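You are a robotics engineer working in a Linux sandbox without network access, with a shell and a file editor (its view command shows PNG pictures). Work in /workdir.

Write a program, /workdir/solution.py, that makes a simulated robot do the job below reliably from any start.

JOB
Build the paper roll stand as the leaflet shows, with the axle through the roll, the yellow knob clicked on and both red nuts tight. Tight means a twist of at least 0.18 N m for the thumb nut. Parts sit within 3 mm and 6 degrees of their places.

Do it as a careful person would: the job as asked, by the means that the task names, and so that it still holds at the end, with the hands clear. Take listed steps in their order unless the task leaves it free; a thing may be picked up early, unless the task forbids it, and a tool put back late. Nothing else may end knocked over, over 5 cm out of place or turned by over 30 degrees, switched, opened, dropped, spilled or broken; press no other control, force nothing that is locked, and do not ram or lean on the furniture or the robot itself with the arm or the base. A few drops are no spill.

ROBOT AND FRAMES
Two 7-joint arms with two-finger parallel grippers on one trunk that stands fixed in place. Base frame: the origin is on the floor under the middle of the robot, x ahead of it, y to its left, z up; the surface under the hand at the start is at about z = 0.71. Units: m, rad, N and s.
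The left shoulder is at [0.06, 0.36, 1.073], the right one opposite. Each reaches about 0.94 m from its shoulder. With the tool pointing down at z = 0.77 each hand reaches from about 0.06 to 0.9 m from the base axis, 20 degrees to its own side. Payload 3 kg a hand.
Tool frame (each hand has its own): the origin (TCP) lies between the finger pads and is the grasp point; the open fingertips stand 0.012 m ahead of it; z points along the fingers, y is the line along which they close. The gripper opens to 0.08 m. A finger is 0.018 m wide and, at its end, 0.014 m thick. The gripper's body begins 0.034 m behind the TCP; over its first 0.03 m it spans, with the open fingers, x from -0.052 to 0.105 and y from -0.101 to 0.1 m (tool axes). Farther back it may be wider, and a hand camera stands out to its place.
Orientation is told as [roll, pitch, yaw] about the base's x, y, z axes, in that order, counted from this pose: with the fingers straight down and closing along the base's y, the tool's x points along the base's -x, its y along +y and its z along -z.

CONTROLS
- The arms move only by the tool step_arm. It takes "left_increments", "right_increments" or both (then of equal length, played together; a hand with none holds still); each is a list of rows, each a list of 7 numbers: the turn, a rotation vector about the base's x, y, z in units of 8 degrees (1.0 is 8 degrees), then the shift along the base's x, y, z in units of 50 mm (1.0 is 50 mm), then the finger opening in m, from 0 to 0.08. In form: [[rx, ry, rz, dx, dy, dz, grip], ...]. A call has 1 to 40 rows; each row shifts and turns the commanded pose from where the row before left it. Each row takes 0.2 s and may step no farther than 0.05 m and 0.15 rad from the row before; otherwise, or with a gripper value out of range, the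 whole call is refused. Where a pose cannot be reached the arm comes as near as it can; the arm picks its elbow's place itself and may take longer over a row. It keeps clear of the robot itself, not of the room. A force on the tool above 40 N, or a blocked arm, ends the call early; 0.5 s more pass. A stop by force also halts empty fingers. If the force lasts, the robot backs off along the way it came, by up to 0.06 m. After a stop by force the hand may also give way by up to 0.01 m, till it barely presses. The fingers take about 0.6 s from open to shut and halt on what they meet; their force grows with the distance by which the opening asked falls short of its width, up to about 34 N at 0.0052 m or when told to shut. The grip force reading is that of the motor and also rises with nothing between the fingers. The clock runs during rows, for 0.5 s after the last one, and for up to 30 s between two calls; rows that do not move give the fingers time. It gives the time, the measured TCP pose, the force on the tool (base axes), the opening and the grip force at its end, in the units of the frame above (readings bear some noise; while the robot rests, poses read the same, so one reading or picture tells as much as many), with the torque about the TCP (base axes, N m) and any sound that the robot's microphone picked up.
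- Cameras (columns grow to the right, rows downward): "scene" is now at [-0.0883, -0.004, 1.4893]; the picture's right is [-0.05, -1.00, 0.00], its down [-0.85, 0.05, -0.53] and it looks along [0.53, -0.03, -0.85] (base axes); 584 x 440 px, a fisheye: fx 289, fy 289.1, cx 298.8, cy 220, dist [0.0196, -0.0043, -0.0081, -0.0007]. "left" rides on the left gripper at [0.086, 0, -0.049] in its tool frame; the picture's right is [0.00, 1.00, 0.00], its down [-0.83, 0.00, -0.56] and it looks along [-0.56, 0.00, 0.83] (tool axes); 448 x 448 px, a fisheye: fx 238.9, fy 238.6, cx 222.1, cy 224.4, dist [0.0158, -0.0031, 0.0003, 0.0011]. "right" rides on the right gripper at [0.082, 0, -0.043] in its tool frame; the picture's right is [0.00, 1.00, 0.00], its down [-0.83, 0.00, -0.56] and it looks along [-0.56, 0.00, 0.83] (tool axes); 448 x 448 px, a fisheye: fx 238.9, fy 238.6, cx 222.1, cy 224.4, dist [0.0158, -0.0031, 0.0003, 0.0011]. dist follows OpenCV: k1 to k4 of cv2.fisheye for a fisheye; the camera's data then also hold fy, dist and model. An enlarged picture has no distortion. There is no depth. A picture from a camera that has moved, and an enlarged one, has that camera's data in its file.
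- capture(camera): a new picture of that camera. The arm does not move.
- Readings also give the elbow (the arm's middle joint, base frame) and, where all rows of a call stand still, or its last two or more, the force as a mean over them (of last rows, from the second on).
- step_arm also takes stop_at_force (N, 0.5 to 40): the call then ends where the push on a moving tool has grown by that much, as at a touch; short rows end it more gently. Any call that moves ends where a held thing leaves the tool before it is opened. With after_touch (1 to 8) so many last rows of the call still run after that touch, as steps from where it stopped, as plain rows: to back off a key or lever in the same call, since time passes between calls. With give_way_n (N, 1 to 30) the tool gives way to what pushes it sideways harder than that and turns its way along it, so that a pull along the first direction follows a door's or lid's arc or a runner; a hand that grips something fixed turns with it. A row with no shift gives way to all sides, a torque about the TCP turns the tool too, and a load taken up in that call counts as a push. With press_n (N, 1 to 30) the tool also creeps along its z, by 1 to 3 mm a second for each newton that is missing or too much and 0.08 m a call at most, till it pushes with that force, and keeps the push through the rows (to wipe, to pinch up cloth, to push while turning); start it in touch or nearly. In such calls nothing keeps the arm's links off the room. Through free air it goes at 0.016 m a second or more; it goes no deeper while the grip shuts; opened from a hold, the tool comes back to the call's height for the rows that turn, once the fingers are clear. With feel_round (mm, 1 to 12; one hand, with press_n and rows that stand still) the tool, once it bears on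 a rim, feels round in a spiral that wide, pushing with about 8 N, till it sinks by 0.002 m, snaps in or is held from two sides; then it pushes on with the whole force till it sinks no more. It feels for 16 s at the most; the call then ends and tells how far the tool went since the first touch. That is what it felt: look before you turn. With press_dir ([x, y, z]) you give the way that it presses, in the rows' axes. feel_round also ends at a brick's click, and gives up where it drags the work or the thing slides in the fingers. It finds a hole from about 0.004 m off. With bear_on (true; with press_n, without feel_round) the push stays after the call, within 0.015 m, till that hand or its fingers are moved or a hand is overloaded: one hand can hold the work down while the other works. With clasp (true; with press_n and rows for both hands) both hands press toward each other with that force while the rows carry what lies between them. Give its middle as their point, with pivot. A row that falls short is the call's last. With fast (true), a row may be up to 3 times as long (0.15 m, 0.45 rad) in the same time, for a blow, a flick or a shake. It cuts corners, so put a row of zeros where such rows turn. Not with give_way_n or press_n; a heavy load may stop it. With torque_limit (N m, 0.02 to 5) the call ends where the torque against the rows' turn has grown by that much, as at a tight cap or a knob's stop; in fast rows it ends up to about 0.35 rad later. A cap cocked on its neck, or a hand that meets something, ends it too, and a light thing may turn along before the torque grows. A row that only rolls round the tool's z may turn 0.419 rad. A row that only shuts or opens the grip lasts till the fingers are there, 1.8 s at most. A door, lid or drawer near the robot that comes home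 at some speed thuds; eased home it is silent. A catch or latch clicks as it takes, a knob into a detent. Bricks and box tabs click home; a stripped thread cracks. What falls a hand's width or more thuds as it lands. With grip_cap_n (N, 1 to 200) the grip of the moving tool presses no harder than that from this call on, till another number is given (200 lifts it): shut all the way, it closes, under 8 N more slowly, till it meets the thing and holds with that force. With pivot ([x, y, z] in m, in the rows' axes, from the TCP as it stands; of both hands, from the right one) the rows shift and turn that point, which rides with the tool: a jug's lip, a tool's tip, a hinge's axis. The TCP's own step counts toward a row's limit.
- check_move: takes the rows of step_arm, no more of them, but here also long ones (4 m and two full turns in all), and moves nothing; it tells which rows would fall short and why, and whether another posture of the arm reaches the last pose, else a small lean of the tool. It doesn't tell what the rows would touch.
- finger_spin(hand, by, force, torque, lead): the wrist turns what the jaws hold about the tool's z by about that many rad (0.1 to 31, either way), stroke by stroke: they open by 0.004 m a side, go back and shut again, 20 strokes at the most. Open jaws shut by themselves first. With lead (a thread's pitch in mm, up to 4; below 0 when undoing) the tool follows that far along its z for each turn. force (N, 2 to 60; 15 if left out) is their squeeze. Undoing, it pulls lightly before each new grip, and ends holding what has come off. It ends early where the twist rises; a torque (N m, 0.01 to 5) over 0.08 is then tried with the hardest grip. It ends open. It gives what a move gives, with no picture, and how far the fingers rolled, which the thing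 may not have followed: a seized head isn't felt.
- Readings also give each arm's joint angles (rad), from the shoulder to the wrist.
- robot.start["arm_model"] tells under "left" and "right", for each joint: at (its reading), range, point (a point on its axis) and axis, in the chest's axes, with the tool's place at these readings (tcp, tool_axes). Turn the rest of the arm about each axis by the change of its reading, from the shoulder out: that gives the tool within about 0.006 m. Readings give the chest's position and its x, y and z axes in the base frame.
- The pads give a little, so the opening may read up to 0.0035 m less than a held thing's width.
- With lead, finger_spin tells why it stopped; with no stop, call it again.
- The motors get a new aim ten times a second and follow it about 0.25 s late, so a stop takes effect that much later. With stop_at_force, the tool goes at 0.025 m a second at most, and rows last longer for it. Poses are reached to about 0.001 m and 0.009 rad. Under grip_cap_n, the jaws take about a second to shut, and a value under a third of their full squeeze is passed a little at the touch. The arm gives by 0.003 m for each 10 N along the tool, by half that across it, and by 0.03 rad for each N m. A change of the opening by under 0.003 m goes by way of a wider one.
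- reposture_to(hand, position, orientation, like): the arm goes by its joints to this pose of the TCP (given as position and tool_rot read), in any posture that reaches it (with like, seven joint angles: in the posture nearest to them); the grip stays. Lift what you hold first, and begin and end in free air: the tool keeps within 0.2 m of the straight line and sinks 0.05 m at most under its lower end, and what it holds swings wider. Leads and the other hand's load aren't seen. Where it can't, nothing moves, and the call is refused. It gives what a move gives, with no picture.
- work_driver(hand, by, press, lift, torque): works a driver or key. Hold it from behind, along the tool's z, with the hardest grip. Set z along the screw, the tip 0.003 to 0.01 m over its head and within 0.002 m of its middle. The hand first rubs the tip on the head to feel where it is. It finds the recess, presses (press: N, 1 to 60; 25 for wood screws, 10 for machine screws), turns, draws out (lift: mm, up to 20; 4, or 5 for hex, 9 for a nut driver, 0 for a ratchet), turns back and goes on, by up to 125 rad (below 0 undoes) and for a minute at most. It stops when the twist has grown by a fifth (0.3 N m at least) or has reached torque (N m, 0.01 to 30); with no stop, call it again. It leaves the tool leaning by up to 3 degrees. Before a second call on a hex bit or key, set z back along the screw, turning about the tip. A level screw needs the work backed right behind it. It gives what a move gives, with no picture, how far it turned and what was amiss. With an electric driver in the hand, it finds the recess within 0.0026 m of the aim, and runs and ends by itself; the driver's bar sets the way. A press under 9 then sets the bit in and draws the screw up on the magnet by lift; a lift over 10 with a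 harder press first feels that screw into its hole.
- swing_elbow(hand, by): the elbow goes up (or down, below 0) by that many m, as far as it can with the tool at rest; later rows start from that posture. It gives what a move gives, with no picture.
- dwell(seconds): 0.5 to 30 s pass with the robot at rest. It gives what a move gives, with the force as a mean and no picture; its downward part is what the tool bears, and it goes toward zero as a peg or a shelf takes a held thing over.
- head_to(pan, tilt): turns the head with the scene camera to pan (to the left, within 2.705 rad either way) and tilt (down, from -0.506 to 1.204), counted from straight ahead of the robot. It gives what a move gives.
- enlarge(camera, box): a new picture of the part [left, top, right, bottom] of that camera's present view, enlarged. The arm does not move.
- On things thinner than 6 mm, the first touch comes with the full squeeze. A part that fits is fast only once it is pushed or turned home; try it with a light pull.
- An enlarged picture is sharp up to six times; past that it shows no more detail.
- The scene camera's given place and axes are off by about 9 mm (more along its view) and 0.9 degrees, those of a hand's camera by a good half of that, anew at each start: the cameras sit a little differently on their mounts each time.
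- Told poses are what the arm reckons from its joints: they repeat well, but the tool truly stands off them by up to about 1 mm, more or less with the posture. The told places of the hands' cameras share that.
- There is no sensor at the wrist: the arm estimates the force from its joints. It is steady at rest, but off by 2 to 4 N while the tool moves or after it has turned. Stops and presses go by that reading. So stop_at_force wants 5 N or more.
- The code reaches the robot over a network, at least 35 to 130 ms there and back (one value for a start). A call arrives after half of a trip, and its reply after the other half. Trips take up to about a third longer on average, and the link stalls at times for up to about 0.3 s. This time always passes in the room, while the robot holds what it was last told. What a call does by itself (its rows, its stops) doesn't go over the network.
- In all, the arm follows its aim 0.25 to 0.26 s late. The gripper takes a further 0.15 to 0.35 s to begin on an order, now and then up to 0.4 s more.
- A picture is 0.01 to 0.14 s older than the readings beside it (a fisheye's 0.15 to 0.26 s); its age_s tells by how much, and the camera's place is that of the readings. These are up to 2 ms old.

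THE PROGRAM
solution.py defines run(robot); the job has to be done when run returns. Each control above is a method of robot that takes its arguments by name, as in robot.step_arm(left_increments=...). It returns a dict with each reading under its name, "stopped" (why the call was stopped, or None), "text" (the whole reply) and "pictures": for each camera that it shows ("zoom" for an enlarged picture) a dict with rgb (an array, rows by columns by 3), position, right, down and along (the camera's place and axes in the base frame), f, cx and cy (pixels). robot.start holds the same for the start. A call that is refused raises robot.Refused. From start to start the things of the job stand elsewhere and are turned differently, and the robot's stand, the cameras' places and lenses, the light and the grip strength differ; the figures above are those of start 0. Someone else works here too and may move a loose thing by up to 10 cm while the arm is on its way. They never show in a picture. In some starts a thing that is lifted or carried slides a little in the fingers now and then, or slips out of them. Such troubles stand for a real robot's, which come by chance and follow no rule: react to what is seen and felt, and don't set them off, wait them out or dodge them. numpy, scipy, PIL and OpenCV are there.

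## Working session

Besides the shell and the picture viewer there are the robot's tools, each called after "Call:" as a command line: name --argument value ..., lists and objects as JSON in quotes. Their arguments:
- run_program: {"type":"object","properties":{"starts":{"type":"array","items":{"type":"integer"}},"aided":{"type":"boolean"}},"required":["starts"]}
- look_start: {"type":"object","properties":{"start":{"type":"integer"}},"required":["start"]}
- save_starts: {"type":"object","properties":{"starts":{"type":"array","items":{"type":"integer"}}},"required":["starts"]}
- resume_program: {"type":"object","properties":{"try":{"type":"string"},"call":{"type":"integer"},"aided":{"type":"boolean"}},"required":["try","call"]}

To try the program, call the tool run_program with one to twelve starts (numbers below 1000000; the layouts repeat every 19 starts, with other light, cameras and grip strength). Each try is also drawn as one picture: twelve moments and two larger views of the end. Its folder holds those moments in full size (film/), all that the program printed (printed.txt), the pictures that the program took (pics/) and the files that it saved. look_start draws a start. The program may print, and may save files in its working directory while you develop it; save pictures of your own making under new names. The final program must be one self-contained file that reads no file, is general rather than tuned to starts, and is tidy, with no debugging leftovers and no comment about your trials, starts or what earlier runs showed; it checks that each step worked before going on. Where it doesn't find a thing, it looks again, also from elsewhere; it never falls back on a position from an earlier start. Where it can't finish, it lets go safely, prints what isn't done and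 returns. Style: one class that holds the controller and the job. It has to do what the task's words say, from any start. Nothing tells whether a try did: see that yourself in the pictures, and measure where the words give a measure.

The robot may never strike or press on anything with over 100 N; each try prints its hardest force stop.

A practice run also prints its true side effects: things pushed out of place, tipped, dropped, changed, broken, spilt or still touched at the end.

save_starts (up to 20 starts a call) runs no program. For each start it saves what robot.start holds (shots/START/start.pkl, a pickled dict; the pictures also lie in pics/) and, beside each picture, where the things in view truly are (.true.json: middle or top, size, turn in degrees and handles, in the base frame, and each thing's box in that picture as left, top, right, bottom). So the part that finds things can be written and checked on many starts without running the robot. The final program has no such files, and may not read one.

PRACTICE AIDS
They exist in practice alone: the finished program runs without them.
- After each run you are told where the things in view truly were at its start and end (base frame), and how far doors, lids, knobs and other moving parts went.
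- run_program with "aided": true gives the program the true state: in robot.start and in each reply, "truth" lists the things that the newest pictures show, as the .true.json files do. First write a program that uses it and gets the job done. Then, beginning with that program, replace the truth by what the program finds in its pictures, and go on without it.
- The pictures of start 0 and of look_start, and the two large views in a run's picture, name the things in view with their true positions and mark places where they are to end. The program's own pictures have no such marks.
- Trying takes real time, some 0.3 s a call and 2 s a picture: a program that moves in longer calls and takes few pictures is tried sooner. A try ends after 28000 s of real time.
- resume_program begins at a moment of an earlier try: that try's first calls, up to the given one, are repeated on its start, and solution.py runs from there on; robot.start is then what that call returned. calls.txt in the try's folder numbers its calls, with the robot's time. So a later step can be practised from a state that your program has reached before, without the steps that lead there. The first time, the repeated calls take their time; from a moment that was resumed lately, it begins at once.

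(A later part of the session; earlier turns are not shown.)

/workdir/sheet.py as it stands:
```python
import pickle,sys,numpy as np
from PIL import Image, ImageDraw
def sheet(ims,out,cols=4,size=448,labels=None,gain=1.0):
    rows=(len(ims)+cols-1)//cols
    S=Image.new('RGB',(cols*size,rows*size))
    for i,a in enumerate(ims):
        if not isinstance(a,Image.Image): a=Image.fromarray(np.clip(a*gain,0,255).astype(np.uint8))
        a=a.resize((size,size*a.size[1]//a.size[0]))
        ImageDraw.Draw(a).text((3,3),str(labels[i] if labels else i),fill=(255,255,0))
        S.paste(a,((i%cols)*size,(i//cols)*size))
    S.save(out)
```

```bash
cd /workdir; grep -n "^==\|>>>\|!!" runs/063_start98/log.txt | cut -c1-200 | head -50; awk '/== 7/{f=1} f' runs/063_start98/log.txt | cut -c1-190 | head -120
```

```text
1:== begin survey ()
18:== 1 call 58 t=109
19:== begin mount_fork ('fork1',)
36:== 2 call 99 t=181
37:== begin turn_board ()
49:== 3 call 129 t=241
50:== begin mount_fork ('fork2',)
53:!! ['mount_fork:1276', 'fetch:1147', 'take:1093', 'measure:1808', 'measure:1022']
54:>>> Trouble: the fork2 is not where it was.
55:== T1 call 138 t=255
76:== 4 call 197 t=355
77:== begin mount_roll ()
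105:== 5 call 271 t=458
106:== begin mount_knob ()
120:== 6 call 321 t=550
121:== begin centre_roll ()
123:== 7 call 325 t=556
124:== begin mount_ledge ()
128:!! ['mount_ledge:1519', 'fetch:1149', 'lay_right:1154', 'take:1097']
129:>>> Trouble: the left hand met something on its way to the ledge.
130:== T2 call 335 t=569
162:!! ['mount_ledge:1519', 'fetch:1150']
163:>>> Trouble: the ledge does not come to lie right.
164:== T3 call 463 t=751
172:!! ['mount_ledge:1519', 'fetch:1149', 'lay_right:1157', 'put_down:1197', 'go:549', 'move:465', 'play:457']
173:>>> Trouble: a part slipped out of the fingers.
174:== T4 call 485 t=786
192:!! ['mount_ledge:1519', 'fetch:1149', 'lay_right:1157', 'put_down:1197', 'go:549', 'move:465', 'play:457']
193:>>> Trouble: a part slipped out of the fingers.
194:== T5 call 549 t=885
225:!! ['mount_ledge:1519', 'fetch:1150']
226:>>> Trouble: the ledge does not come to lie right.
227:== T6 call 673 t=1063
255:!! ['mount_ledge:1519', 'fetch:1150']
256:>>> Trouble: the ledge does not come to lie right.
257:== T7 call 783 t=1216
285:!! ['mount_ledge:1519', 'fetch:1150']
286:>>> Trouble: the ledge does not come to lie right.
287:== begin clear_hands ()
288:== 9 call 897 t=1379
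289:>>> Not done: the ledge, the bar, the right nut, the left nut, the last look.
== 7 call 325 t=556
== begin mount_ledge ()
 meas 93-93 #331 ledge 0.85 [-0.4  3.6 -1.2] [-0.4  1.9  1.7]
 meas 94-94 #333 ledge 0.79 [-0.3  0.2 -1. ] [1.1 0.4 0.1]
 #335 t=569 step_arm {'stop_at_force': 9} l [587.5 317.4 755.6] F[ 0.6 -0.3 -0.7] T[-0.23 -0.07 -0.22] o68.7 stopped in row 2 (left hand): the force on the tool changed by as much as was ask
!! ['mount_ledge:1519', 'fetch:1149', 'lay_right:1154', 'take:1097']
>>> Trouble: the left hand met something on its way to the ledge.
== T2 call 335 t=569
recover {'left': None, 'right': None} {'ledge'}
 #336 t=571 dwell {'seconds': 2} 
 #342 t=582 reposture_to {'hand': 'left'} l [ 357.3  563.3 1059.8] F[0.  2.8 2.8] T[-0.53 -0.23 -0.27] o79.8[-0.6  -0.4  -0.    2.48 -0.    1.33  0.  ] 
 spot ledge view 74 [577.7 226.5 728.5] [176.1  -3.4  85.4] 0.91*1.0 0.89*1.0 0.89*0.9 0.88*0.9 0.87*0.8 0.86*0.8 0.85*1.0 0.85*1.0
 examine ledge views 75 True [579.2 228.6 717.2] [ 0.4 -2.9 85.1] 0.77 0.80 0.80 0.80 0.75 0.62 0.77
 fit 95 #354 v[75, 76] ledge 0.80 [-0.  0. -0.] [-0. -0. -0.] [0.78, 0.81]
recovered {'left': None, 'right': None}
 meas 96-96 #363 ledge 0.82 [1.  0.7 0.6] [ 0.   0.1 -0. ]
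 meas 97-97 #365 ledge 0.79 [-0.3  0.  -0.1] [-0. -0. -0.]
 #367 t=624 step_arm {'stop_at_force': 9} l [589.6 346.6 739.3] F[-0.8  1.2  1.9] T[-0.22 -0.29  0.18] o68.7 
 #372 t=631 step_arm {'stop_at_force': 6} l [589.  349.  737.9] F[ 1.1 -1.6  1.6] T[0.16 0.14 0.  ] o57.1 stopped in row 14 (left hand): the force on the tool changed by as much as was asked
 examine ledge views 79 True [573.5 230.3 717.6] [  0.1   2.7 -96.9] 0.76 0.76 0.73 0.76 0.58 0.67 0.73
 fit 98 #383 v[79, 80] ledge 0.76 [-0.  0.  0.] [-0.  0. -0.] [0.72, 0.8]
 meas 99-99 #389 ledge 0.81 [0.3 1.1 0.2] [-0.7  0.3  0. ]
 meas 100-100 #391 ledge 0.80 [-0.2 -0.1 -0.1] [ 0.3 -0.   0. ]
 #393 t=658 step_arm {'stop_at_force': 9} l [588.8 348.  737.8] F[-0.4  0.5 -0.1] T[-0.05  0.07  0.07] o69.0 
 #398 t=665 step_arm {'stop_at_force': 6} l [588.9 347.6 736.4] F[-1.4  1.   4.3] T[-0.04 -0.42  0.23] o57.4 
 examine ledge views 83 True [573.6 229.1 717.6] [ -0.1   2.7 -96.9] 0.74 0.77 0.71 0.77 0.59 0.67 0.74
 fit 101 #408 v[83, 84] ledge 0.77 [ 0. -0. -0.] [ 0. -0. -0.] [0.73, 0.81]
 meas 102-102 #415 ledge 0.81 [0.3 1.3 0.3] [-0.3  0.1  0. ]
 meas 103-103 #417 ledge 0.79 [ 0.1  0.  -0.4] [ 0.   0.1 -0. ]
 #419 t=693 step_arm {'stop_at_force': 9} l [589.4 346.6 737.6] F[-0.1 -1.4  0.5] T[0.25 0.12 0.08] o69.3 
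 #424 t=700 step_arm {'stop_at_force': 6} l [589.8 348.7 736.5] F[-0.5 -0.9  3.8] T[ 0.18 -0.15 -0.15] o57.4 
 examine ledge views 87 True [574.3 230.2 717.7] [ -0.1   2.7 -97. ] 0.78 0.78 0.78 0.78 0.57 0.69 0.74
 fit 104 #435 v[87, 88] ledge 0.78 [-0.  0.  0.] [-0.  0. -0.] [0.74, 0.82]
 meas 105-105 #442 ledge 0.82 [-0.3  1.2  0. ] [-0.7  0.2  0. ]
 meas 106-106 #445 ledge 0.80 [0.2 0.2 0.1] [ 0.4 -0.   0. ]
 #447 t=730 step_arm {'stop_at_force': 9} l [590.3 347.5 737.9] F[ 0.3  0.5 -1.1] T[0.05 0.02 0.  ] o69.3 
 #452 t=736 step_arm {'stop_at_force': 6} l [589.6 346.5 736.5] F[ 0.   0.2 -0.1] T[ 0.43  0.01 -0.01] o57.4 stopped in row 14 (left hand): the force on the tool changed by as much as was as
 examine ledge views 91 True [573.  229.4 717.4] [ -0.1   2.7 -97.4] 0.77 0.77 0.77 0.77 0.59 0.69 0.73
 fit 107 #463 v[91, 92] ledge 0.77 [0. 0. 0.] [-0. -0.  0.] [0.73, 0.83]
!! ['mount_ledge:1519', 'fetch:1150']
>>> Trouble: the ledge does not come to lie right.
== T3 call 463 t=751
recover {'left': None, 'right': None} set()
 #464 t=755 dwell {'seconds': 2} 
recovered {'left': None, 'right': None}
 meas 108-108 #477 ledge 0.82 [0.  1.2 0.5] [-0.5  0.2  0. ]
 meas 109-109 #479 ledge 0.80 [ 0.3  0.  -0.2] [0.3 0.  0. ]
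 #481 t=782 step_arm {'stop_at_force': 9} l [589.2 347.4 737.1] F[-0.8 -0.6  1.9] T[ 0.12 -0.07  0.12] o69.0 
 #485 t=786 step_arm {} l [589.1 348.1 753.7] F[-0.3  0.6 -0.5] T[ 0.13  0.07 -0.08] o0.0 stopped in row 3 (left hand): the held thing left the tool; the commanded pose is now the measured o
!! ['mount_ledge:1519', 'fetch:1149', 'lay_right:1157', 'put_down:1197', 'go:549', 'move:465', 'play:457']
>>> Trouble: a part slipped out of the fingers.
== T4 call 485 t=786
recover {'left': 'ledge', 'right': None} set()
 #486 t=788 dwell {'seconds': 2} 
 spot ledge view 95 [573.9 227.9 728.4] [176.4  -3.4  82.8] 0.90*1.0 0.89*0.9 0.88*0.9 0.88*0.9 0.87*0.9 0.86*1.0 0.86*1.0 0.86*0.8
 examine ledge views 96 True [574.8 229.8 717.2] [ 0.4 -2.8 82.6] 0.77 0.79 0.79 0.79 0.64 0.55 0.76
 fit 110 #504 v[96, 97] ledge 0.79 [ 0. -0.  0.] [ 0. -0.  0.] [0.76, 0.82]
 #507 t=829 reposture_to {'hand': 'left'} l [ 357.1  563.3 1060.4] F[ 1.7 -6.7 -5.9] T[ 1.14 -0.02  0.04] o79.8[-0.6  -0.4   0.    2.48  0.    1.33 -0.  ] 
recovered {'left': None, 'right': None}
 meas 111-111 #514 ledge 0.81 [0.5 1.2 0.5] [-0.1  0.2  0. ]
 meas 112-112 #516 ledge 0.80 [ 0.5 -0.2  0.1] [ 0.2 -0.  -0. ]
 #518 t=845 step_arm {'stop_at_force': 9} l [591.6 347.  738.7] F[ 0.2 -1.2  0.5] T[-0.06  0.1   0.06] o68.7 
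 #523 t=852 step_arm {'stop_at_force': 6} l [590.5 348.3 737.3] F[-0.8  0.8  2.6] T[0.27 0.19 0.11] o57.1 
 examine ledge views 100 True [573.6 230.2 717.7] [ -0.    2.8 -96.7] 0.76 0.76 0.72 0.76 0.59 0.66 0.72
 fit 113 #534 v[100, 101] ledge 0.76 [0. 0. 0.] [-0. -0.  0.] [0.73, 0.8]
 meas 114-114 #540 ledge 0.82 [0.1 1.2 0.1] [-0.6  0.2  0. ]
 meas 115-115 #543 ledge 0.80 [ 0.2  0.1 -0.2] [ 0.5 -0.   0. ]
 #545 t=881 step_arm {'stop_at_force': 9} l [588.3 348.1 738.5] F[1.6 0.5 0. ] T[-0.17  0.27  0.14] o69.3 
 #549 t=885 step_arm {} l [588.7 347.3 756.4] F[ 0.5  0.6 -2.5] T[ 0.07 -0.19  0.01] o0.0 stopped in row 3 (left hand): the held thing left the tool; the commanded pose is now the measured o
!! ['mount_ledge:1519', 'fetch:1149', 'lay_right:1157', 'put_down:1197', 'go:549', 'move:465', 'play:457']
>>> Trouble: a part slipped out of the fingers.
== T5 call 549 t=885
recover {'left': 'ledge', 'right': None} set()
 #550 t=888 dwell {'seconds': 2} 
 spot ledge view 104 [572.7 228.1 728.7] [176.2  -3.5  83.4] 0.92*1.0 0.90*1.0 0.89*0.9 0.88*0.9 0.88*0.9 0.87*0.9 0.87*0.9 0.87*0.8
 examine ledge views 105 True [574.6 230.  717.2] [ 0.4 -2.8 83. ] 0.76 0.78 0.78 0.78 0.55 0.60 0.75
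 fit 116 #569 v[105, 106] ledge 0.78 [-0. -0.  0.] [ 0. -0. -0.] [0.75, 0.81]
recovered {'left': None, 'right': None}
 meas 117-117 #578 ledge 0.81 [0.4 0.2 0.7] [-0.2  0.2 -0. ]
 meas 118-118 #580 ledge 0.78 [-0.   0.2 -0.2] [ 0.1 -0.   0. ]
 #582 t=944 step_arm {'stop_at_force': 9} l [590.1 348.2 738.2] F[-0.3 -0.1  0.1] T[-0.04  0.22  0.  ] o68.7 
 #588 t=951 step_arm {'stop_at_force': 6} l [590.4 348.1 736.3] F[-0.2 -1.7  1.5] T[0.47 0.23 0.07] o57.4 stopped in row 14 (left hand): the force on the tool changed by as much as was asked
 examine ledge views 109 True [574.4 228.8 717.8] [ -0.1   2.7 -97. ] 0.78 0.78 0.78 0.78 0.59 0.67 0.74
 fit 119 #598 v[109, 110] ledge 0.78 [ 0.  0. -0.] [0. 0. 0.] [0.74, 0.82]
 meas 120-120 #604 ledge 0.81 [-0.1  1.1 -0.2] [-0.6  0.3  0.1]
 meas 121-121 #606 ledge 0.79 [0.3 0.  0. ] [ 0.2  0.  -0. ]
 #608 t=978 step_arm {'stop_at_force': 9} l [590.6 346.7 737.5] F[ 0.7  0.3 -1. ] T[0.05 0.1  0.06] o69.3 
 #613 t=984 step_arm {'stop_at_force': 6} l [590.9 348.3 736.4] F[ 0.1 -1.   0.6] T[0.14 0.07 0.1 ] o57.4 stopped in row 14 (left hand): the force on the tool changed by as much as was asked
 examine ledge views 113 True [574.8 229.6 717.8] [ -0.1   2.7 -97.2] 0.78 0.78 0.78 0.78 0.58 0.68 0.74
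 fit 122 #623 v[113, 114] ledge 0.78 [ 0.  0. -0.] [0. 0. 0.] [0.74, 0.82]
 meas 123-123 #629 ledge 0.82 [0.2 1.2 0.1] [-0.5  0.3  0. ]
 meas 124-124 #631 ledge 0.79 [-0.  -0.  -0.2] [ 0.2 -0.   0. ]
 #633 t=1010 step_arm {'stop_at_force': 9} l [591.1 346.7 737.5] F[0.9 0.8 0. ] T[ 0.06  0.11 -0.25] o69.3 
 #638 t=1016 step_arm {'stop_at_force': 6} l [590.5 346.1 736. ] F[-1.3 -0.8  2.6] T[ 0.06 -0.11  0.09] o57.4 stopped in row 14 (left hand): the force on the tool changed by as much as was a
 examine ledge views 117 True [574.4 227.9 717.5] [ -0.    2.7 -97.1] 0.79 0.78 0.79 0.78 0.59 0.64 0.75
 fit 125 #648 v[117, 118] ledge 0.79 [ 0.  0. -0.] [0. 0. 0.] [0.75, 0.83]
 meas 126-126 #654 ledge 0.81 [ 0.1  1.1 -0.1] [-0.7  0.3  0.1]
 meas 127-127 #656 ledge 0.79 [0.  0.1 0.2] [ 0.4  0.  -0. ]
 #658 t=1043 step_arm {'stop_at_force': 9} l [591.4 345.5 738.2] F[ 0.5 -0.3 -1.2] T[-0.33  0.11  0.13] o69.3 
 #663 t=1050 step_arm {'stop_at_force': 6} l [590.7 347.3 736.3] F[-0.1  0.2  2.4] T[ 0.05 -0.07 -0.05] o57.4 stopped in row 14 (left hand): the force on the tool changed by as much as was a
 examine ledge views 121 True [574.8 228.9 717.8] [ -0.2   2.7 -97. ] 0.77 0.77 0.77 0.77 0.58 0.65 0.73
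 fit 128 #673 v[121, 122] ledge 0.77 [-0.  0.  0.] [-0.  0.  0.] [0.73, 0.82]
!! ['mount_ledge:1519', 'fetch:1150']
>>> Trouble: the ledge does not come to lie right.
== T6 call 673 t=1063
recover {'left': None, 'right': None} set()
 #674 t=1067 dwell {'seconds': 2} 
recovered {'left': None, 'right': None}
 meas 129-129 #686 ledge 0.82 [0.1 0.9 0.1] [-0.6  0.3 -0. ]
 meas 130-130 #688 ledge 0.79 [-0.1  0.3 -0.3] [0.3 0.  0. ]
 #690 t=1093 step_arm {'stop_at_force': 9} l [590.7 346.6 737.6] F[-0.3 -0.5 -0.2] T[ 0.02  0.23 -0.15] o69.0 
 #695 t=1100 step_arm {'stop_at_force': 6} l [589.6 348.1 736.1] F[ 0.8 -0.2  1.7] T[0.18 0.18 0.29] o57.4 stopped in row 14 (left hand): the force on the tool changed by as much as was aske
 examine ledge views 125 True [573.9 229.5 717.8] [ -0.    2.7 -96.9] 0.77 0.77 0.72 0.77 0.56 0.60 0.74
 fit 131 #705 v[125, 126] ledge 0.77 [-0. -0. -0.] [-0.  0.  0.] [0.73, 0.82]
 meas 132-132 #711 ledge 0.82 [ 0.3  1.2 -0.2] [-0.6  0.3  0. ]
 meas 133-133 #713 ledge 0.81 [-0.1  0.2 -0. ] [ 0.2 -0.   0. ]
 #715 t=1127 step_arm {'stop_at_force': 9} l [589.6 346.7 738.7] F[-0.8 -1.1 -0.5] T[-0.25  0.14  0.13] o69.3 
 #720 t=1133 step_arm {'stop_at_force': 6} l [590.5 346.2 739. ] F[-0.7  1.1  0.6] T[-0.28  0.06  0.2 ] o57.4 stopped in row 14 (left hand): the force on the tool changed by as much as was a
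 examine ledge views 129 True [575.3 227.9 717.5] [  0.    2.7 -96.9] 0.78 0.78 0.72 0.78 0.57 0.70 0.74
 fit 134 #731 v[129, 130] ledge 0.78 [-0.  0.  0.] [-0.  0.  0.] [0.75, 0.82]
```

```bash
cd /workdir; cat dev.py; cat t.py; ls runs/063_start98 runs/063_start98/film; cat fs.py
```

```text
# ---- development hooks
import pickle, time, traceback, base64, zlib, sys, builtins
np.set_printoptions(precision=2, suppress=True, linewidth=170)
LOG=[]
def log(*a): LOG.append(' '.join(map(str,a)))
def print(*a): log('>>>',*a); builtins.print(*a)
def show(T): return f'{np.round(T[:3,3]*1000,1)} {np.round(Rotation.from_matrix(T[:3,:3]).as_euler("xyz",degrees=True),1)}'
def overlay(view, evidence):
    im=np.clip(view.rgb*min(2.0,150/np.percentile(view.rgb,75)),0,255).astype(np.uint8).copy()
    for e in evidence:
        if e.view is view:
            for u,t in zip(e.pixels,e.trust): cv2.circle(im,(int(u[0]*16),int(u[1]*16)),14,(0,255,0) if t>.5 else (255,0,255),-1,cv2.LINE_AA,4)
    return im
STATE=None
class Spy:
    def __init__(s,r): s.r=r; s.start=r.start; s.Refused=r.Refused; s.n=0; s.felt=[]
    def __getattr__(s,k):
        f=getattr(s.r,k)
        def g(**a):
            s.n+=1
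            r=f(**a); s.felt.append({x:y for x,y in r.items() if x.endswith(('opening','torque'))})
            opts={x:y for x,y in a.items() if 'increments' not in x and y!=200 and x not in('position','orientation','like')}
            if k=='check_move' and 'fall short' in r['text']: log(f' #{s.n} check:',r['text'][:10],r['text'][r['text'].find('('):][:150].replace('\n',' '))
            if k not in('capture','enlarge','check_move') and (opts or r.get('stopped') or r.get('heard') or 'out of reach' in r['text']):
                hs=[h for h in HANDS if h+'_increments' in a or a.get('hand')==h]
                extra=[l for l in r['text'].split('\n') if not l.startswith(('left_','right_','time_s','chest','head pan','truth','left joints','right joints'))]
                log(f' #{s.n} t={r["time_s"]:.0f} {k} {opts}',*[f'{h[0]} {np.array(r[h+"_position"])*1000} F{np.array(r[h+"_contact_force"]).round(1)} T{np.array(r[h+"_wrist_torque"])} o{r[h+"_opening"]*1000:.1f}'+(str(np.array(r[h+'_joint angles'])) if k=='reposture_to' else '') for h in hs],' '.join(extra)[:400])
            return r
        return g
class Dev(StandBuilder):
    views=[]; n=0; quiet=False; fits=[]; skip=0
    def __init__(self,robot):
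        robot=Spy(robot); self.stepno=0
        if STATE:
            self.__dict__.update(pickle.loads(zlib.decompress(base64.b64decode(STATE)))); robot.n=self.calls
            self.__dict__.setdefault("stuck",0); self.robot=robot; Dev.skip=self.stepno; self.stepno=0
        else: super().__init__(robot)
    def mark(self,label):
        d={k:v for k,v in self.__dict__.items() if k not in('robot','evidence','last')}; d['calls']=self.robot.n
        d['lens']={h:{k:v for k,v in l.items() if k!='rgb'} for h,l in self.lens.items()}
        d['reading']={k:v for k,v in self.reading.items() if k not in('pictures','text','arm_model')}
        pickle.dump(d,open(f'mark_{label}.pkl','wb')); log(f'== {label} call {self.robot.n} t={self.reading["time_s"]:.0f}'); open('log.txt','w').write('\n'.join(LOG)+'\n')
    def attempt(self,step,*a):
        if self.stepno<Dev.skip: self.stepno+=1; return True
        def traced(*a):
            try: step(*a)
            except Exception as e: log('!!',[f'{f.name}:{f.lineno}' for f in traceback.extract_tb(e.__traceback__)[1:]]); raise
        log('== begin',step.__name__,a)
        r=super().attempt(traced,*a); self.stepno+=1
        if r: self.mark(f'{self.stepno}')
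        return r
    def recover(self):
        Dev.troubles=getattr(Dev,'troubles',0)+1; self.mark(f'T{Dev.troubles}'); log('recover',self.held,self.doubted); super().recover(); log('recovered',self.held)
    def look(self,*a,**k):
        v=super().look(*a,**k); v.index=len(self.views)
        self.views.append(SimpleNamespace(**{**vars(v),'contrast':None,'lens':{k:x for k,x in v.lens.items() if k!='rgb'},'rgb':cv2.imencode('.jpg',v.rgb,[1,97,cv2.IMWRITE_JPEG_SAMPLING_FACTOR,cv2.IMWRITE_JPEG_SAMPLING_FACTOR_444])[1]}))
        self.last=[*self.last[-1:],v]; return v
    last=[]
    def spot(self,view,name,*a,**k):
        self.quiet=True; self.tried=[]; r=super().spot(view,name,*a,**k); self.quiet=False
        log(' spot',name,'view',view.index,show(self.where[name]) if r else None,' '.join(sorted(self.tried)[::-1][:8])); return r
    tried=[]
    def confirm(self,name,seat,*a,**k):
        try: super().confirm(name,seat,*a,**k)
        finally: log('  seat',name,show(inv(seat)@self.on_board(name)))
    def line_up(self,hand,target,spreads,cameras,marks,*a):
        super().line_up(hand,target,spreads,cameras,marks,*a); log('  lined',((carry(target(),marks)-carry(self.where[self.held[hand]],marks))*1000).ravel())
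    def wrench(self,name,hand):
        self.robot.felt=[]; r=super().wrench(name,hand); f=[(x[hand+'_opening']*1000,x[hand+'_wrist_torque'][2]) for x in self.robot.felt[2:]]
        log('  wrench',f'{self.on_board(name)[2,3]*1000:.1f}',*np.array(f).T,round(r[0],2),r[1]); return r
    def examine(self,hand,name,guesses):
        self.quiet=True; self.tried=[]; first=len(self.views)
        try: r=super().examine(hand,name,guesses)
        finally: self.quiet=False
        log(' examine',name,'views',first,r,show(self.where[name]),' '.join(t[:4] for t in self.tried[1::2]))
        self.fit(self.last,{name:LOOSE/100},0.003); return r
    def measure(self,cameras,spreads,*a):
        before=dict(self.where); self.quiet=True; first=len(self.fits); got=[]
        self.got=got
        try: super().measure(cameras,spreads,*a)
        finally:
            self.quiet=False; self.got=None
            log(f' meas {first+1}-{len(self.fits)} #{self.robot.n}',' | '.join(f'{n} '+'/'.join(f'{g[n]:.2f}' for g in got if n in g)+f' {show(inv(before[n])@self.where[n])}' for n in spreads))
    got=None
    def fit(self,views,spreads,*a,**k):
        before=dict(self.where); corr=dict(self.correction); self.evidence=[]
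        r=super().fit(views,spreads,*a,**k)
        if self.quiet and self.got is None and self.evidence: self.tried.append(f'{list(r.values())[0]:.2f}*{np.mean([*self.evidence[0].filled,0]):.1f}')
        if self.got is not None or not self.quiet:
            Dev.n+=1
            if self.got is not None: self.got.append(r)
            else: log(f' fit {Dev.n} #{self.robot.n} v{[v.index for v in views]}',' | '.join(f'{n} {r[n]:.2f} {show(inv(before[n])@self.where[n])}' for n in r),[round(float(self.agreement([e for e in self.evidence if e.view is v])),2) for v in views])
            cv2.imwrite(f'fit{Dev.n:03d}.jpg',np.hstack([overlay(v,self.evidence) for v in views])[:,:,::-1])
            self.fits.append(dict(views=[v.index for v in views],spreads=spreads,a=a,k=k,where=before,corr=corr,mounted=dict(self.mounted),held=dict(self.held),reading={k:v for k,v in self.reading.items() if k.endswith(('position','rot','opening'))}))
        return r
    def dump(self):
        open('log.txt','w').write('\n'.join(LOG)+'\n')
        import resource; open('log.txt','a').write(f'max rss {resource.getrusage(0).ru_maxrss//1024} MB, cpu {time.process_time():.0f} s\n')
        pickle.dump(dict(views=self.views,fits=self.fits,where=self.where,corr=self.correction,mount=self.mount),open('log.pkl','wb'))
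def run(robot):
    s=Dev(robot)
    try: main(s)
    except Exception: print(traceback.format_exc(limit=-3))
    s.dump()
def main(s):
    s.build()
runs/063_start98:
calls.txt
film
film.png
fit001.jpg
fit002.jpg
fit003.jpg
fit004.jpg
fit005.jpg
fit006.jpg
fit007.jpg
fit008.jpg
fit009.jpg
fit010.jpg
fit011.jpg
fit012.jpg
fit013.jpg
fit014.jpg
fit015.jpg
fit016.jpg
fit017.jpg
fit018.jpg
fit019.jpg
fit020.jpg
fit021.jpg
fit022.jpg
fit023.jpg
fit024.jpg
fit025.jpg
fit026.jpg
fit027.jpg
fit028.jpg
fit029.jpg
fit030.jpg
fit031.jpg
fit032.jpg
fit033.jpg
fit034.jpg
fit035.jpg
fit036.jpg
fit037.jpg
fit038.jpg
fit039.jpg
fit040.jpg
fit041.jpg
fit042.jpg
fit043.jpg
fit044.jpg
fit045.jpg
fit046.jpg
fit047.jpg
fit048.jpg
fit049.jpg
fit050.jpg
fit051.jpg
fit052.jpg
fit053.jpg
fit054.jpg
fit055.jpg
fit056.jpg
fit057.jpg
fit058.jpg
fit059.jpg
fit060.jpg
fit061.jpg
fit062.jpg
fit063.jpg
fit064.jpg
fit065.jpg
fit066.jpg
fit067.jpg
fit068.jpg
fit069.jpg
fit070.jpg
fit071.jpg
fit072.jpg
fit073.jpg
fit074.jpg
fit075.jpg
fit076.jpg
fit077.jpg
fit078.jpg
fit079.jpg
fit080.jpg
fit081.jpg
fit082.jpg
fit083.jpg
fit084.jpg
fit085.jpg
fit086.jpg
fit087.jpg
fit088.jpg
fit089.jpg
fit090.jpg
fit091.jpg
fit092.jpg
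fit093.jpg
fit094.jpg
fit095.jpg
fit096.jpg
fit097.jpg
fit098.jpg
fit099.jpg
fit100.jpg
fit101.jpg
fit102.jpg
fit103.jpg
fit104.jpg
fit105.jpg
fit106.jpg
fit107.jpg
fit108.jpg
fit109.jpg
fit110.jpg
fit111.jpg
fit112.jpg
fit113.jpg
fit114.jpg
fit115.jpg
fit116.jpg
fit117.jpg
fit118.jpg
fit119.jpg
fit120.jpg
fit121.jpg
fit122.jpg
fit123.jpg
fit124.jpg
fit125.jpg
fit126.jpg
fit127.jpg
fit128.jpg
fit129.jpg
fit130.jpg
fit131.jpg
fit132.jpg
fit133.jpg
fit134.jpg
fit135.jpg
fit136.jpg
fit137.jpg
fit138.jpg
fit139.jpg
fit140.jpg
fit141.jpg
fit142.jpg
fit143.jpg
fit144.jpg
fit145.jpg
fit146.jpg
fit147.jpg
fit148.jpg
fit149.jpg
fit150.jpg
fit151.jpg
fit152.jpg
log.pkl
log.txt
mark_1.pkl
mark_2.pkl
mark_3.pkl
mark_4.pkl
mark_5.pkl
mark_6.pkl
mark_7.pkl
mark_9.pkl
mark_T1.pkl
mark_T2.pkl
mark_T3.pkl
mark_T4.pkl
mark_T5.pkl
mark_T6.pkl
mark_T7.pkl
pics
printed.txt
solution.py

runs/063_start98/film:
00_0s.png
01_37s.png
02_87s.png
03_137s.png
04_227s.png
05_321s.png
06_501s.png
07_687s.png
08_855s.png
09_1000s.png
10_1231s.png
11_1379s.png
"fs.py RUN n1 n2 ... -> tmp/a.png of fit overlays"
import sys,cv2,numpy as np
from sheet import sheet
ims=[];lab=[]
for n in sys.argv[2:]:
    im=cv2.imread(f'runs/{sys.argv[1]}/fit{int(n):03d}.jpg')[:,:,::-1]
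    for i in range(im.shape[1]//448): ims.append(im[:,i*448:i*448+448]); lab.append(n)
sheet(ims,'tmp/a.png',min(4,len(ims)),448,lab)
```

```bash
cd /workdir; sed -n 1,18p runs/063_start98/log.txt | cut -c1-200; python3 fs.py 063_start98 93 95 96 98 99 97
```

```text
== begin survey ()
 spot board view 0 None 0.50*0.7 0.47*0.7 0.40*0.6 0.40*0.6 0.37*0.6 0.36*0.6
 spot board view 1 [409.6 105.6 732.9] [-0.3  0.6 75.4] 0.87*1.0 0.82*1.0 0.51*0.8 0.50*0.8 0.42*0.4 0.42*0.4
 #48 t=78 reposture_to {'hand': 'right'} r [ 357.  -563.2 1060. ] F[-0.7 -0.9  2.4] T[ 0.11 -0.21 -0.06] o80.0[-0.6  -0.41 -0.    2.48  0.    1.32  0.  ] 
 fit 1 #48 v[2, 3, 4, 5, 6, 7] board 0.88 [ 1. -0.  0.] [-0.  -0.   0.1] [0.89, 0.88, 0.88, 0.88, 0.87, 0.88]
 fit 2 #48 v[2, 3, 4, 5, 6, 7] board 0.82 [-1.1  0.1  0. ] [0.  0.  0.1] [0.83, 0.82, 0.82, 0.83, 0.8, 0.83]
 spot fork1 view 8 [ 441.8 -259.1  721. ] [ 0.2 -0.2  8.4] 0.87*1.0 0.80*1.0 0.67*1.0 0.65*1.0 0.44*0.6 0.27*0.4
 spot fork2 view 8 [ 425.1 -170.1  720.6] [ 0.2 -0.1  8.4] 0.80*1.0 0.65*1.0 0.42*0.2 0.40*0.6 0.39*0.2 0.28*0.4
 spot small tray view 8 [ 431.5 -212.9  709.7] [-0.1  0.1 98.1] 0.67*0.9 0.46*0.6 0.45*0.6
 spot knob view 8 [ 251.7 -191.8  709.9] [ 0. -0.  0.] 0.72*1.0 0.43*0.0 0.25*0.0
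 spot nut1 view 8 [ 359.6 -296.9  714.3] [0. 0. 0.] 0.84*1.0 0.83*1.0 0.46*0.0
 spot nut2 view 8 [ 275.3 -120.4  709.8] [0. 0. 0.] 0.83*1.0 0.46*0.0 0.22*0.0
 spot ledge view 9 [575.8 228.3 720.3] [-0.  -0.1 83.4] 0.76*1.0 0.74*1.0 0.61*0.8 0.56*0.8 0.53*0.8 0.51*0.7
 spot bar view 9 [309.6 489.6 722. ] [ 0.  -0.1 87.8] 0.90*1.0 0.46*0.0 0.40*0.0
 spot axle view 9 [363.5 608.  729.8] [  0.   -0.  -92.2] 0.90*1.0 0.74*0.8 0.67*0.8 0.57*0.9 0.56*0.9 0.47*0.8
 spot roll view 9 [426.9 483.1 744.8] [ 0.  -0.6 88. ] 0.90*1.0 0.72*1.0 0.49*0.8
 spot large tray view 9 [429.8 486.6 710.6] [-0.2  0.2 87.7] 0.65*1.0 0.63*0.6 0.62*0.7
== 1 call 58 t=109
```

View /workdir/tmp/a.png

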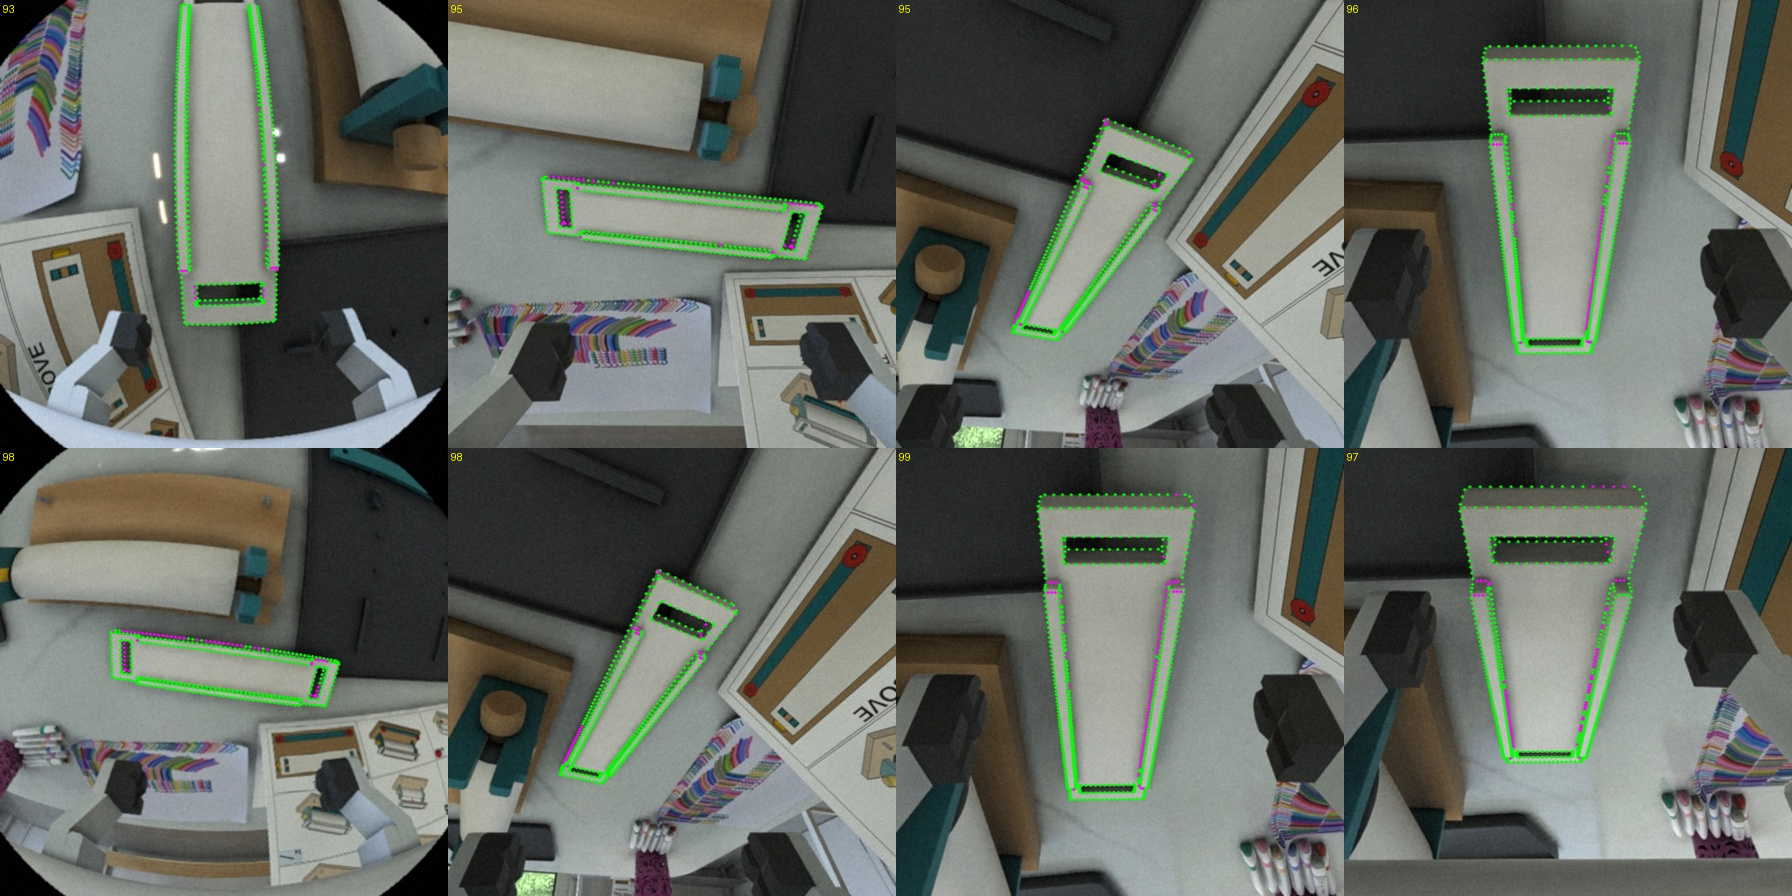

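```bash
cd /workdir; sed -n 7,70p runs/063_start99/log.txt | cut -c1-220; grep -n "" runs/063_start99/calls.txt | sed -n 60,70p | cut -c1-150; grep -n "" runs/063_start98/calls.txt | sed -n 322,330p | cut -c1-150
```

```text
 spot small tray view 7 [ 416.5 -299.6  709.3] [-0.   0.1 90. ] 0.77*1.0 0.44*0.6 0.35*0.6
 spot knob view 7 [ 277.3 -146.5  709.8] [0. 0. 0.] 0.77*0.9 0.34*0.0 0.28*0.0
 spot nut1 view 7 [ 428.2 -445.8  709.8] [-0. -0. -0.] 0.86*1.0 0.86*1.0 0.51*0.0
 spot nut2 view 7 [ 267.1 -275.   709.8] [0. 0. 0.] 0.86*1.0 0.51*0.0 0.26*0.0
 spot ledge view 8 [553.2 393.8 721.5] [-0.1 -0.  91.6] 0.82*0.8 0.82*0.8 0.52*0.7 0.52*0.7 0.48*0.7 0.48*0.7
 spot bar view 8 [344.7 387.9 721.8] [ 0.  -0.  91.6] 0.91*1.0 0.42*0.0 0.42*0.0
 spot axle view 8 [390.9 510.1 729.3] [  0.   -0.1 -88.4] 0.91*1.0 0.79*0.8 0.74*0.9 0.68*0.8 0.49*0.9 0.37*1.0
 spot roll view 8 [462.3 391.5 743.8] [ 0.  -0.  91.6] 0.91*1.0 0.65*0.7 0.56*0.7
 spot large tray view 8 [469.9 392.9 709.5] [ 0.1  0.  91.6] 0.79*1.0 0.72*0.8 0.53*0.8
== 1 call 51 t=91
== begin mount_fork ('fork1',)
 meas 3-3 #56 fork1 0.88 [0.3 1.1 0.2] [ 0.1 -0.2  0. ]
 meas 4-4 #58 fork1 0.85 [ 0.1  0.2 -0.2] [ 0.  0. -0.]
 #60 t=101 step_arm {'stop_at_force': 9} r [ 433.2 -344.6  730.2] F[-0.3  0.1 -1.1] T[ 0.04 -0.07  0.03] o65.0 
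 #63 t=106 step_arm {} r [ 439.  -246.6  821.4] F[ 1.   1.1 -2.1] T[-0.17 -0.03  0.15] o0.0 stopped in row 11 (right hand): the held thing left the tool; the commanded pose is now the measured one
!! ['mount_fork:1277', 'hand_over:1262', 'go:549', 'move:465', 'play:457']
>>> Trouble: a part slipped out of the fingers.
== T1 call 63 t=106
recover {'left': None, 'right': 'fork1'} set()
 #64 t=108 dwell {'seconds': 2} 
 spot fork1 view 11 [ 386.8 -377.4  720.3] [-13.9  -0.   12.6] 0.89*1.0 0.89*1.0 0.89*1.0 0.89*1.0 0.89*1.0 0.89*1.0 0.89*1.0 0.89*1.0
 examine fork1 views 12 True [ 387.5 -374.9  721. ] [-0.9 -0.1 12.6] 0.77 0.77 0.77 0.77 0.77 0.77
 fit 5 #83 v[12, 13] fork1 0.77 [ 0. -0.  0.] [0. 0. 0.] [0.82, 0.72]
recovered {'left': None, 'right': None}
 meas 6-6 #92 fork1 0.90 [0.3 0.2 0.3] [1.7 0.4 0.1]
 meas 7-7 #94 fork1 0.89 [-0.4  0.  -0.4] [-0.1 -0.3  0. ]
 #96 t=158 step_arm {'stop_at_force': 9} r [ 454.1 -360.1  736. ] F[-1.  -0.5  2.6] T[-0.04 -0.04 -0.08] o64.5 stopped in row 7 (right hand): the force on the tool changed by as much as was asked; the commanded pose now 
!! ['mount_fork:1276', 'fetch:1149', 'lay_right:1154', 'take:1097']
>>> Trouble: the right hand met something on its way to the fork1.
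== T2 call 96 t=158
recover {'left': None, 'right': None} {'fork1'}
 #97 t=160 dwell {'seconds': 2} 
 spot fork1 view 16 [ 386.6 -376.3  720.8] [ 0.  -0.1 12.6] 0.90*1.0 0.90*1.0 0.90*1.0 0.90*0.9 0.90*0.9 0.90*0.9 0.90*0.9 0.90*0.9
 examine fork1 views 17 True [ 387.3 -374.8  721.2] [-0.8 -0.  12.6] 0.76 0.76 0.76 0.76 0.76 0.76
 fit 8 #115 v[17, 18] fork1 0.75 [ 0. -0.  0.] [ 0. -0.  0.] [0.8, 0.71]
recovered {'left': None, 'right': None}
!! ['mount_fork:1276', 'fetch:1149', 'lay_right:1156']
>>> Trouble: the right hand cannot get at the fork1.
== T3 call 119 t=198
recover {'left': None, 'right': None} {'fork1'}
 #120 t=200 dwell {'seconds': 2} 
 spot fork1 view 19 [ 385.1 -376.1  720. ] [ 2.  -5.6 13. ] 0.90*1.0 0.90*0.9 0.90*0.9 0.90*0.9 0.89*1.0 0.89*0.9 0.89*0.9 0.89*0.9
 examine fork1 views 20 True [ 387.5 -375.1  720.9] [-0.6 -0.1 12.6] 0.76 0.76 0.76 0.76 0.76 0.76
 fit 9 #133 v[20, 21] fork1 0.76 [0. 0. 0.] [0. 0. 0.] [0.8, 0.72]
 #136 t=232 reposture_to {'hand': 'right'} r [ 357.3 -562.7 1059.9] F[-2.3 -1.3  0.1] T[ 0.04 -0.16 -0.23] o79.6[-0.6  -0.4   0.    2.48 -0.    1.33  0.01] 
recovered {'left': None, 'right': None}
 meas 10-10 #142 fork1 0.90 [0.1 0.2 0. ] [ 1.  -0.   0.1]
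 meas 11-11 #144 fork1 0.90 [-0.4  0.3 -0.1] [ 0.2 -0.1  0. ]
 #146 t=243 step_arm {'stop_at_force': 9} r [ 429.1 -366.2  735.8] F[-0.7 -0.2  2.8] T[-0.11  0.08 -0.01] o64.5 stopped in row 7 (right hand): the force on the tool changed by as much as was asked; the commanded pose now
!! ['mount_fork:1276', 'fetch:1149', 'lay_right:1154', 'take:1097']
>>> Trouble: the right hand met something on its way to the fork1.
== T4 call 146 t=243
recover {'left': None, 'right': None} {'fork1'}
 #147 t=246 dwell {'seconds': 2} 
 spot fork1 view 24 [ 386.3 -376.4  720.9] [ 0.  -0.1 12.7] 0.90*1.0 0.90*1.0 0.90*0.9 0.90*0.9 0.90*0.9 0.89*1.0 0.89*1.0 0.89*1.0
 examine fork1 views 25 True [ 387.2 -375.3  721.1] [-0.9 -0.1 12.5] 0.76 0.76 0.76 0.76 0.76 0.76
 fit 12 #166 v[25, 26] fork1 0.76 [0. 0. 0.] [0. 0. 0.] [0.8, 0.72]
recovered {'left': None, 'right': None}
 meas 13-13 #175 fork1 0.90 [ 0.2  0.5 -0. ] [1.  0.1 0.1]
 meas 14-14 #177 fork1 0.90 [-0.1 -0.1 -0.2] [ 0.3 -0.3  0. ]
 #179 t=293 step_arm {'stop_at_force': 9} r [ 428.9 -365.9  735.7] F[-0.4  0.3  1.7] T[-0.09 -0.11 -0.15] o64.5 stopped in row 8 (right hand): the force on the tool changed by as much as was asked; the commanded pose now
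!! ['mount_fork:1276', 'fetch:1149', 'lay_right:1154', 'take:1097']
>>> Trouble: the right hand met something on its way to the fork1.
== T5 call 179 t=293
60:60 101.1 s step_arm
61:61 103.0 s step_arm
62:62 103.2 s check_move
63:63 105.8 s step_arm
64:64 108.4 s dwell
65:65 109.9 s step_arm
66:66 111.3 s step_arm
67:67 112.4 s step_arm
68:68 114.2 s step_arm
69:69 114.3 s check_move
70:70 118.1 s step_arm
322:322 549.9 s check_move
323:323 550.1 s check_move
324:324 555.5 s step_arm
325:325 555.5 s enlarge
326:326 557.2 s step_arm
327:327 558.4 s step_arm
328:328 559.8 s check_move
329:329 559.9 s check_move
330:330 564.9 s step_arm
```

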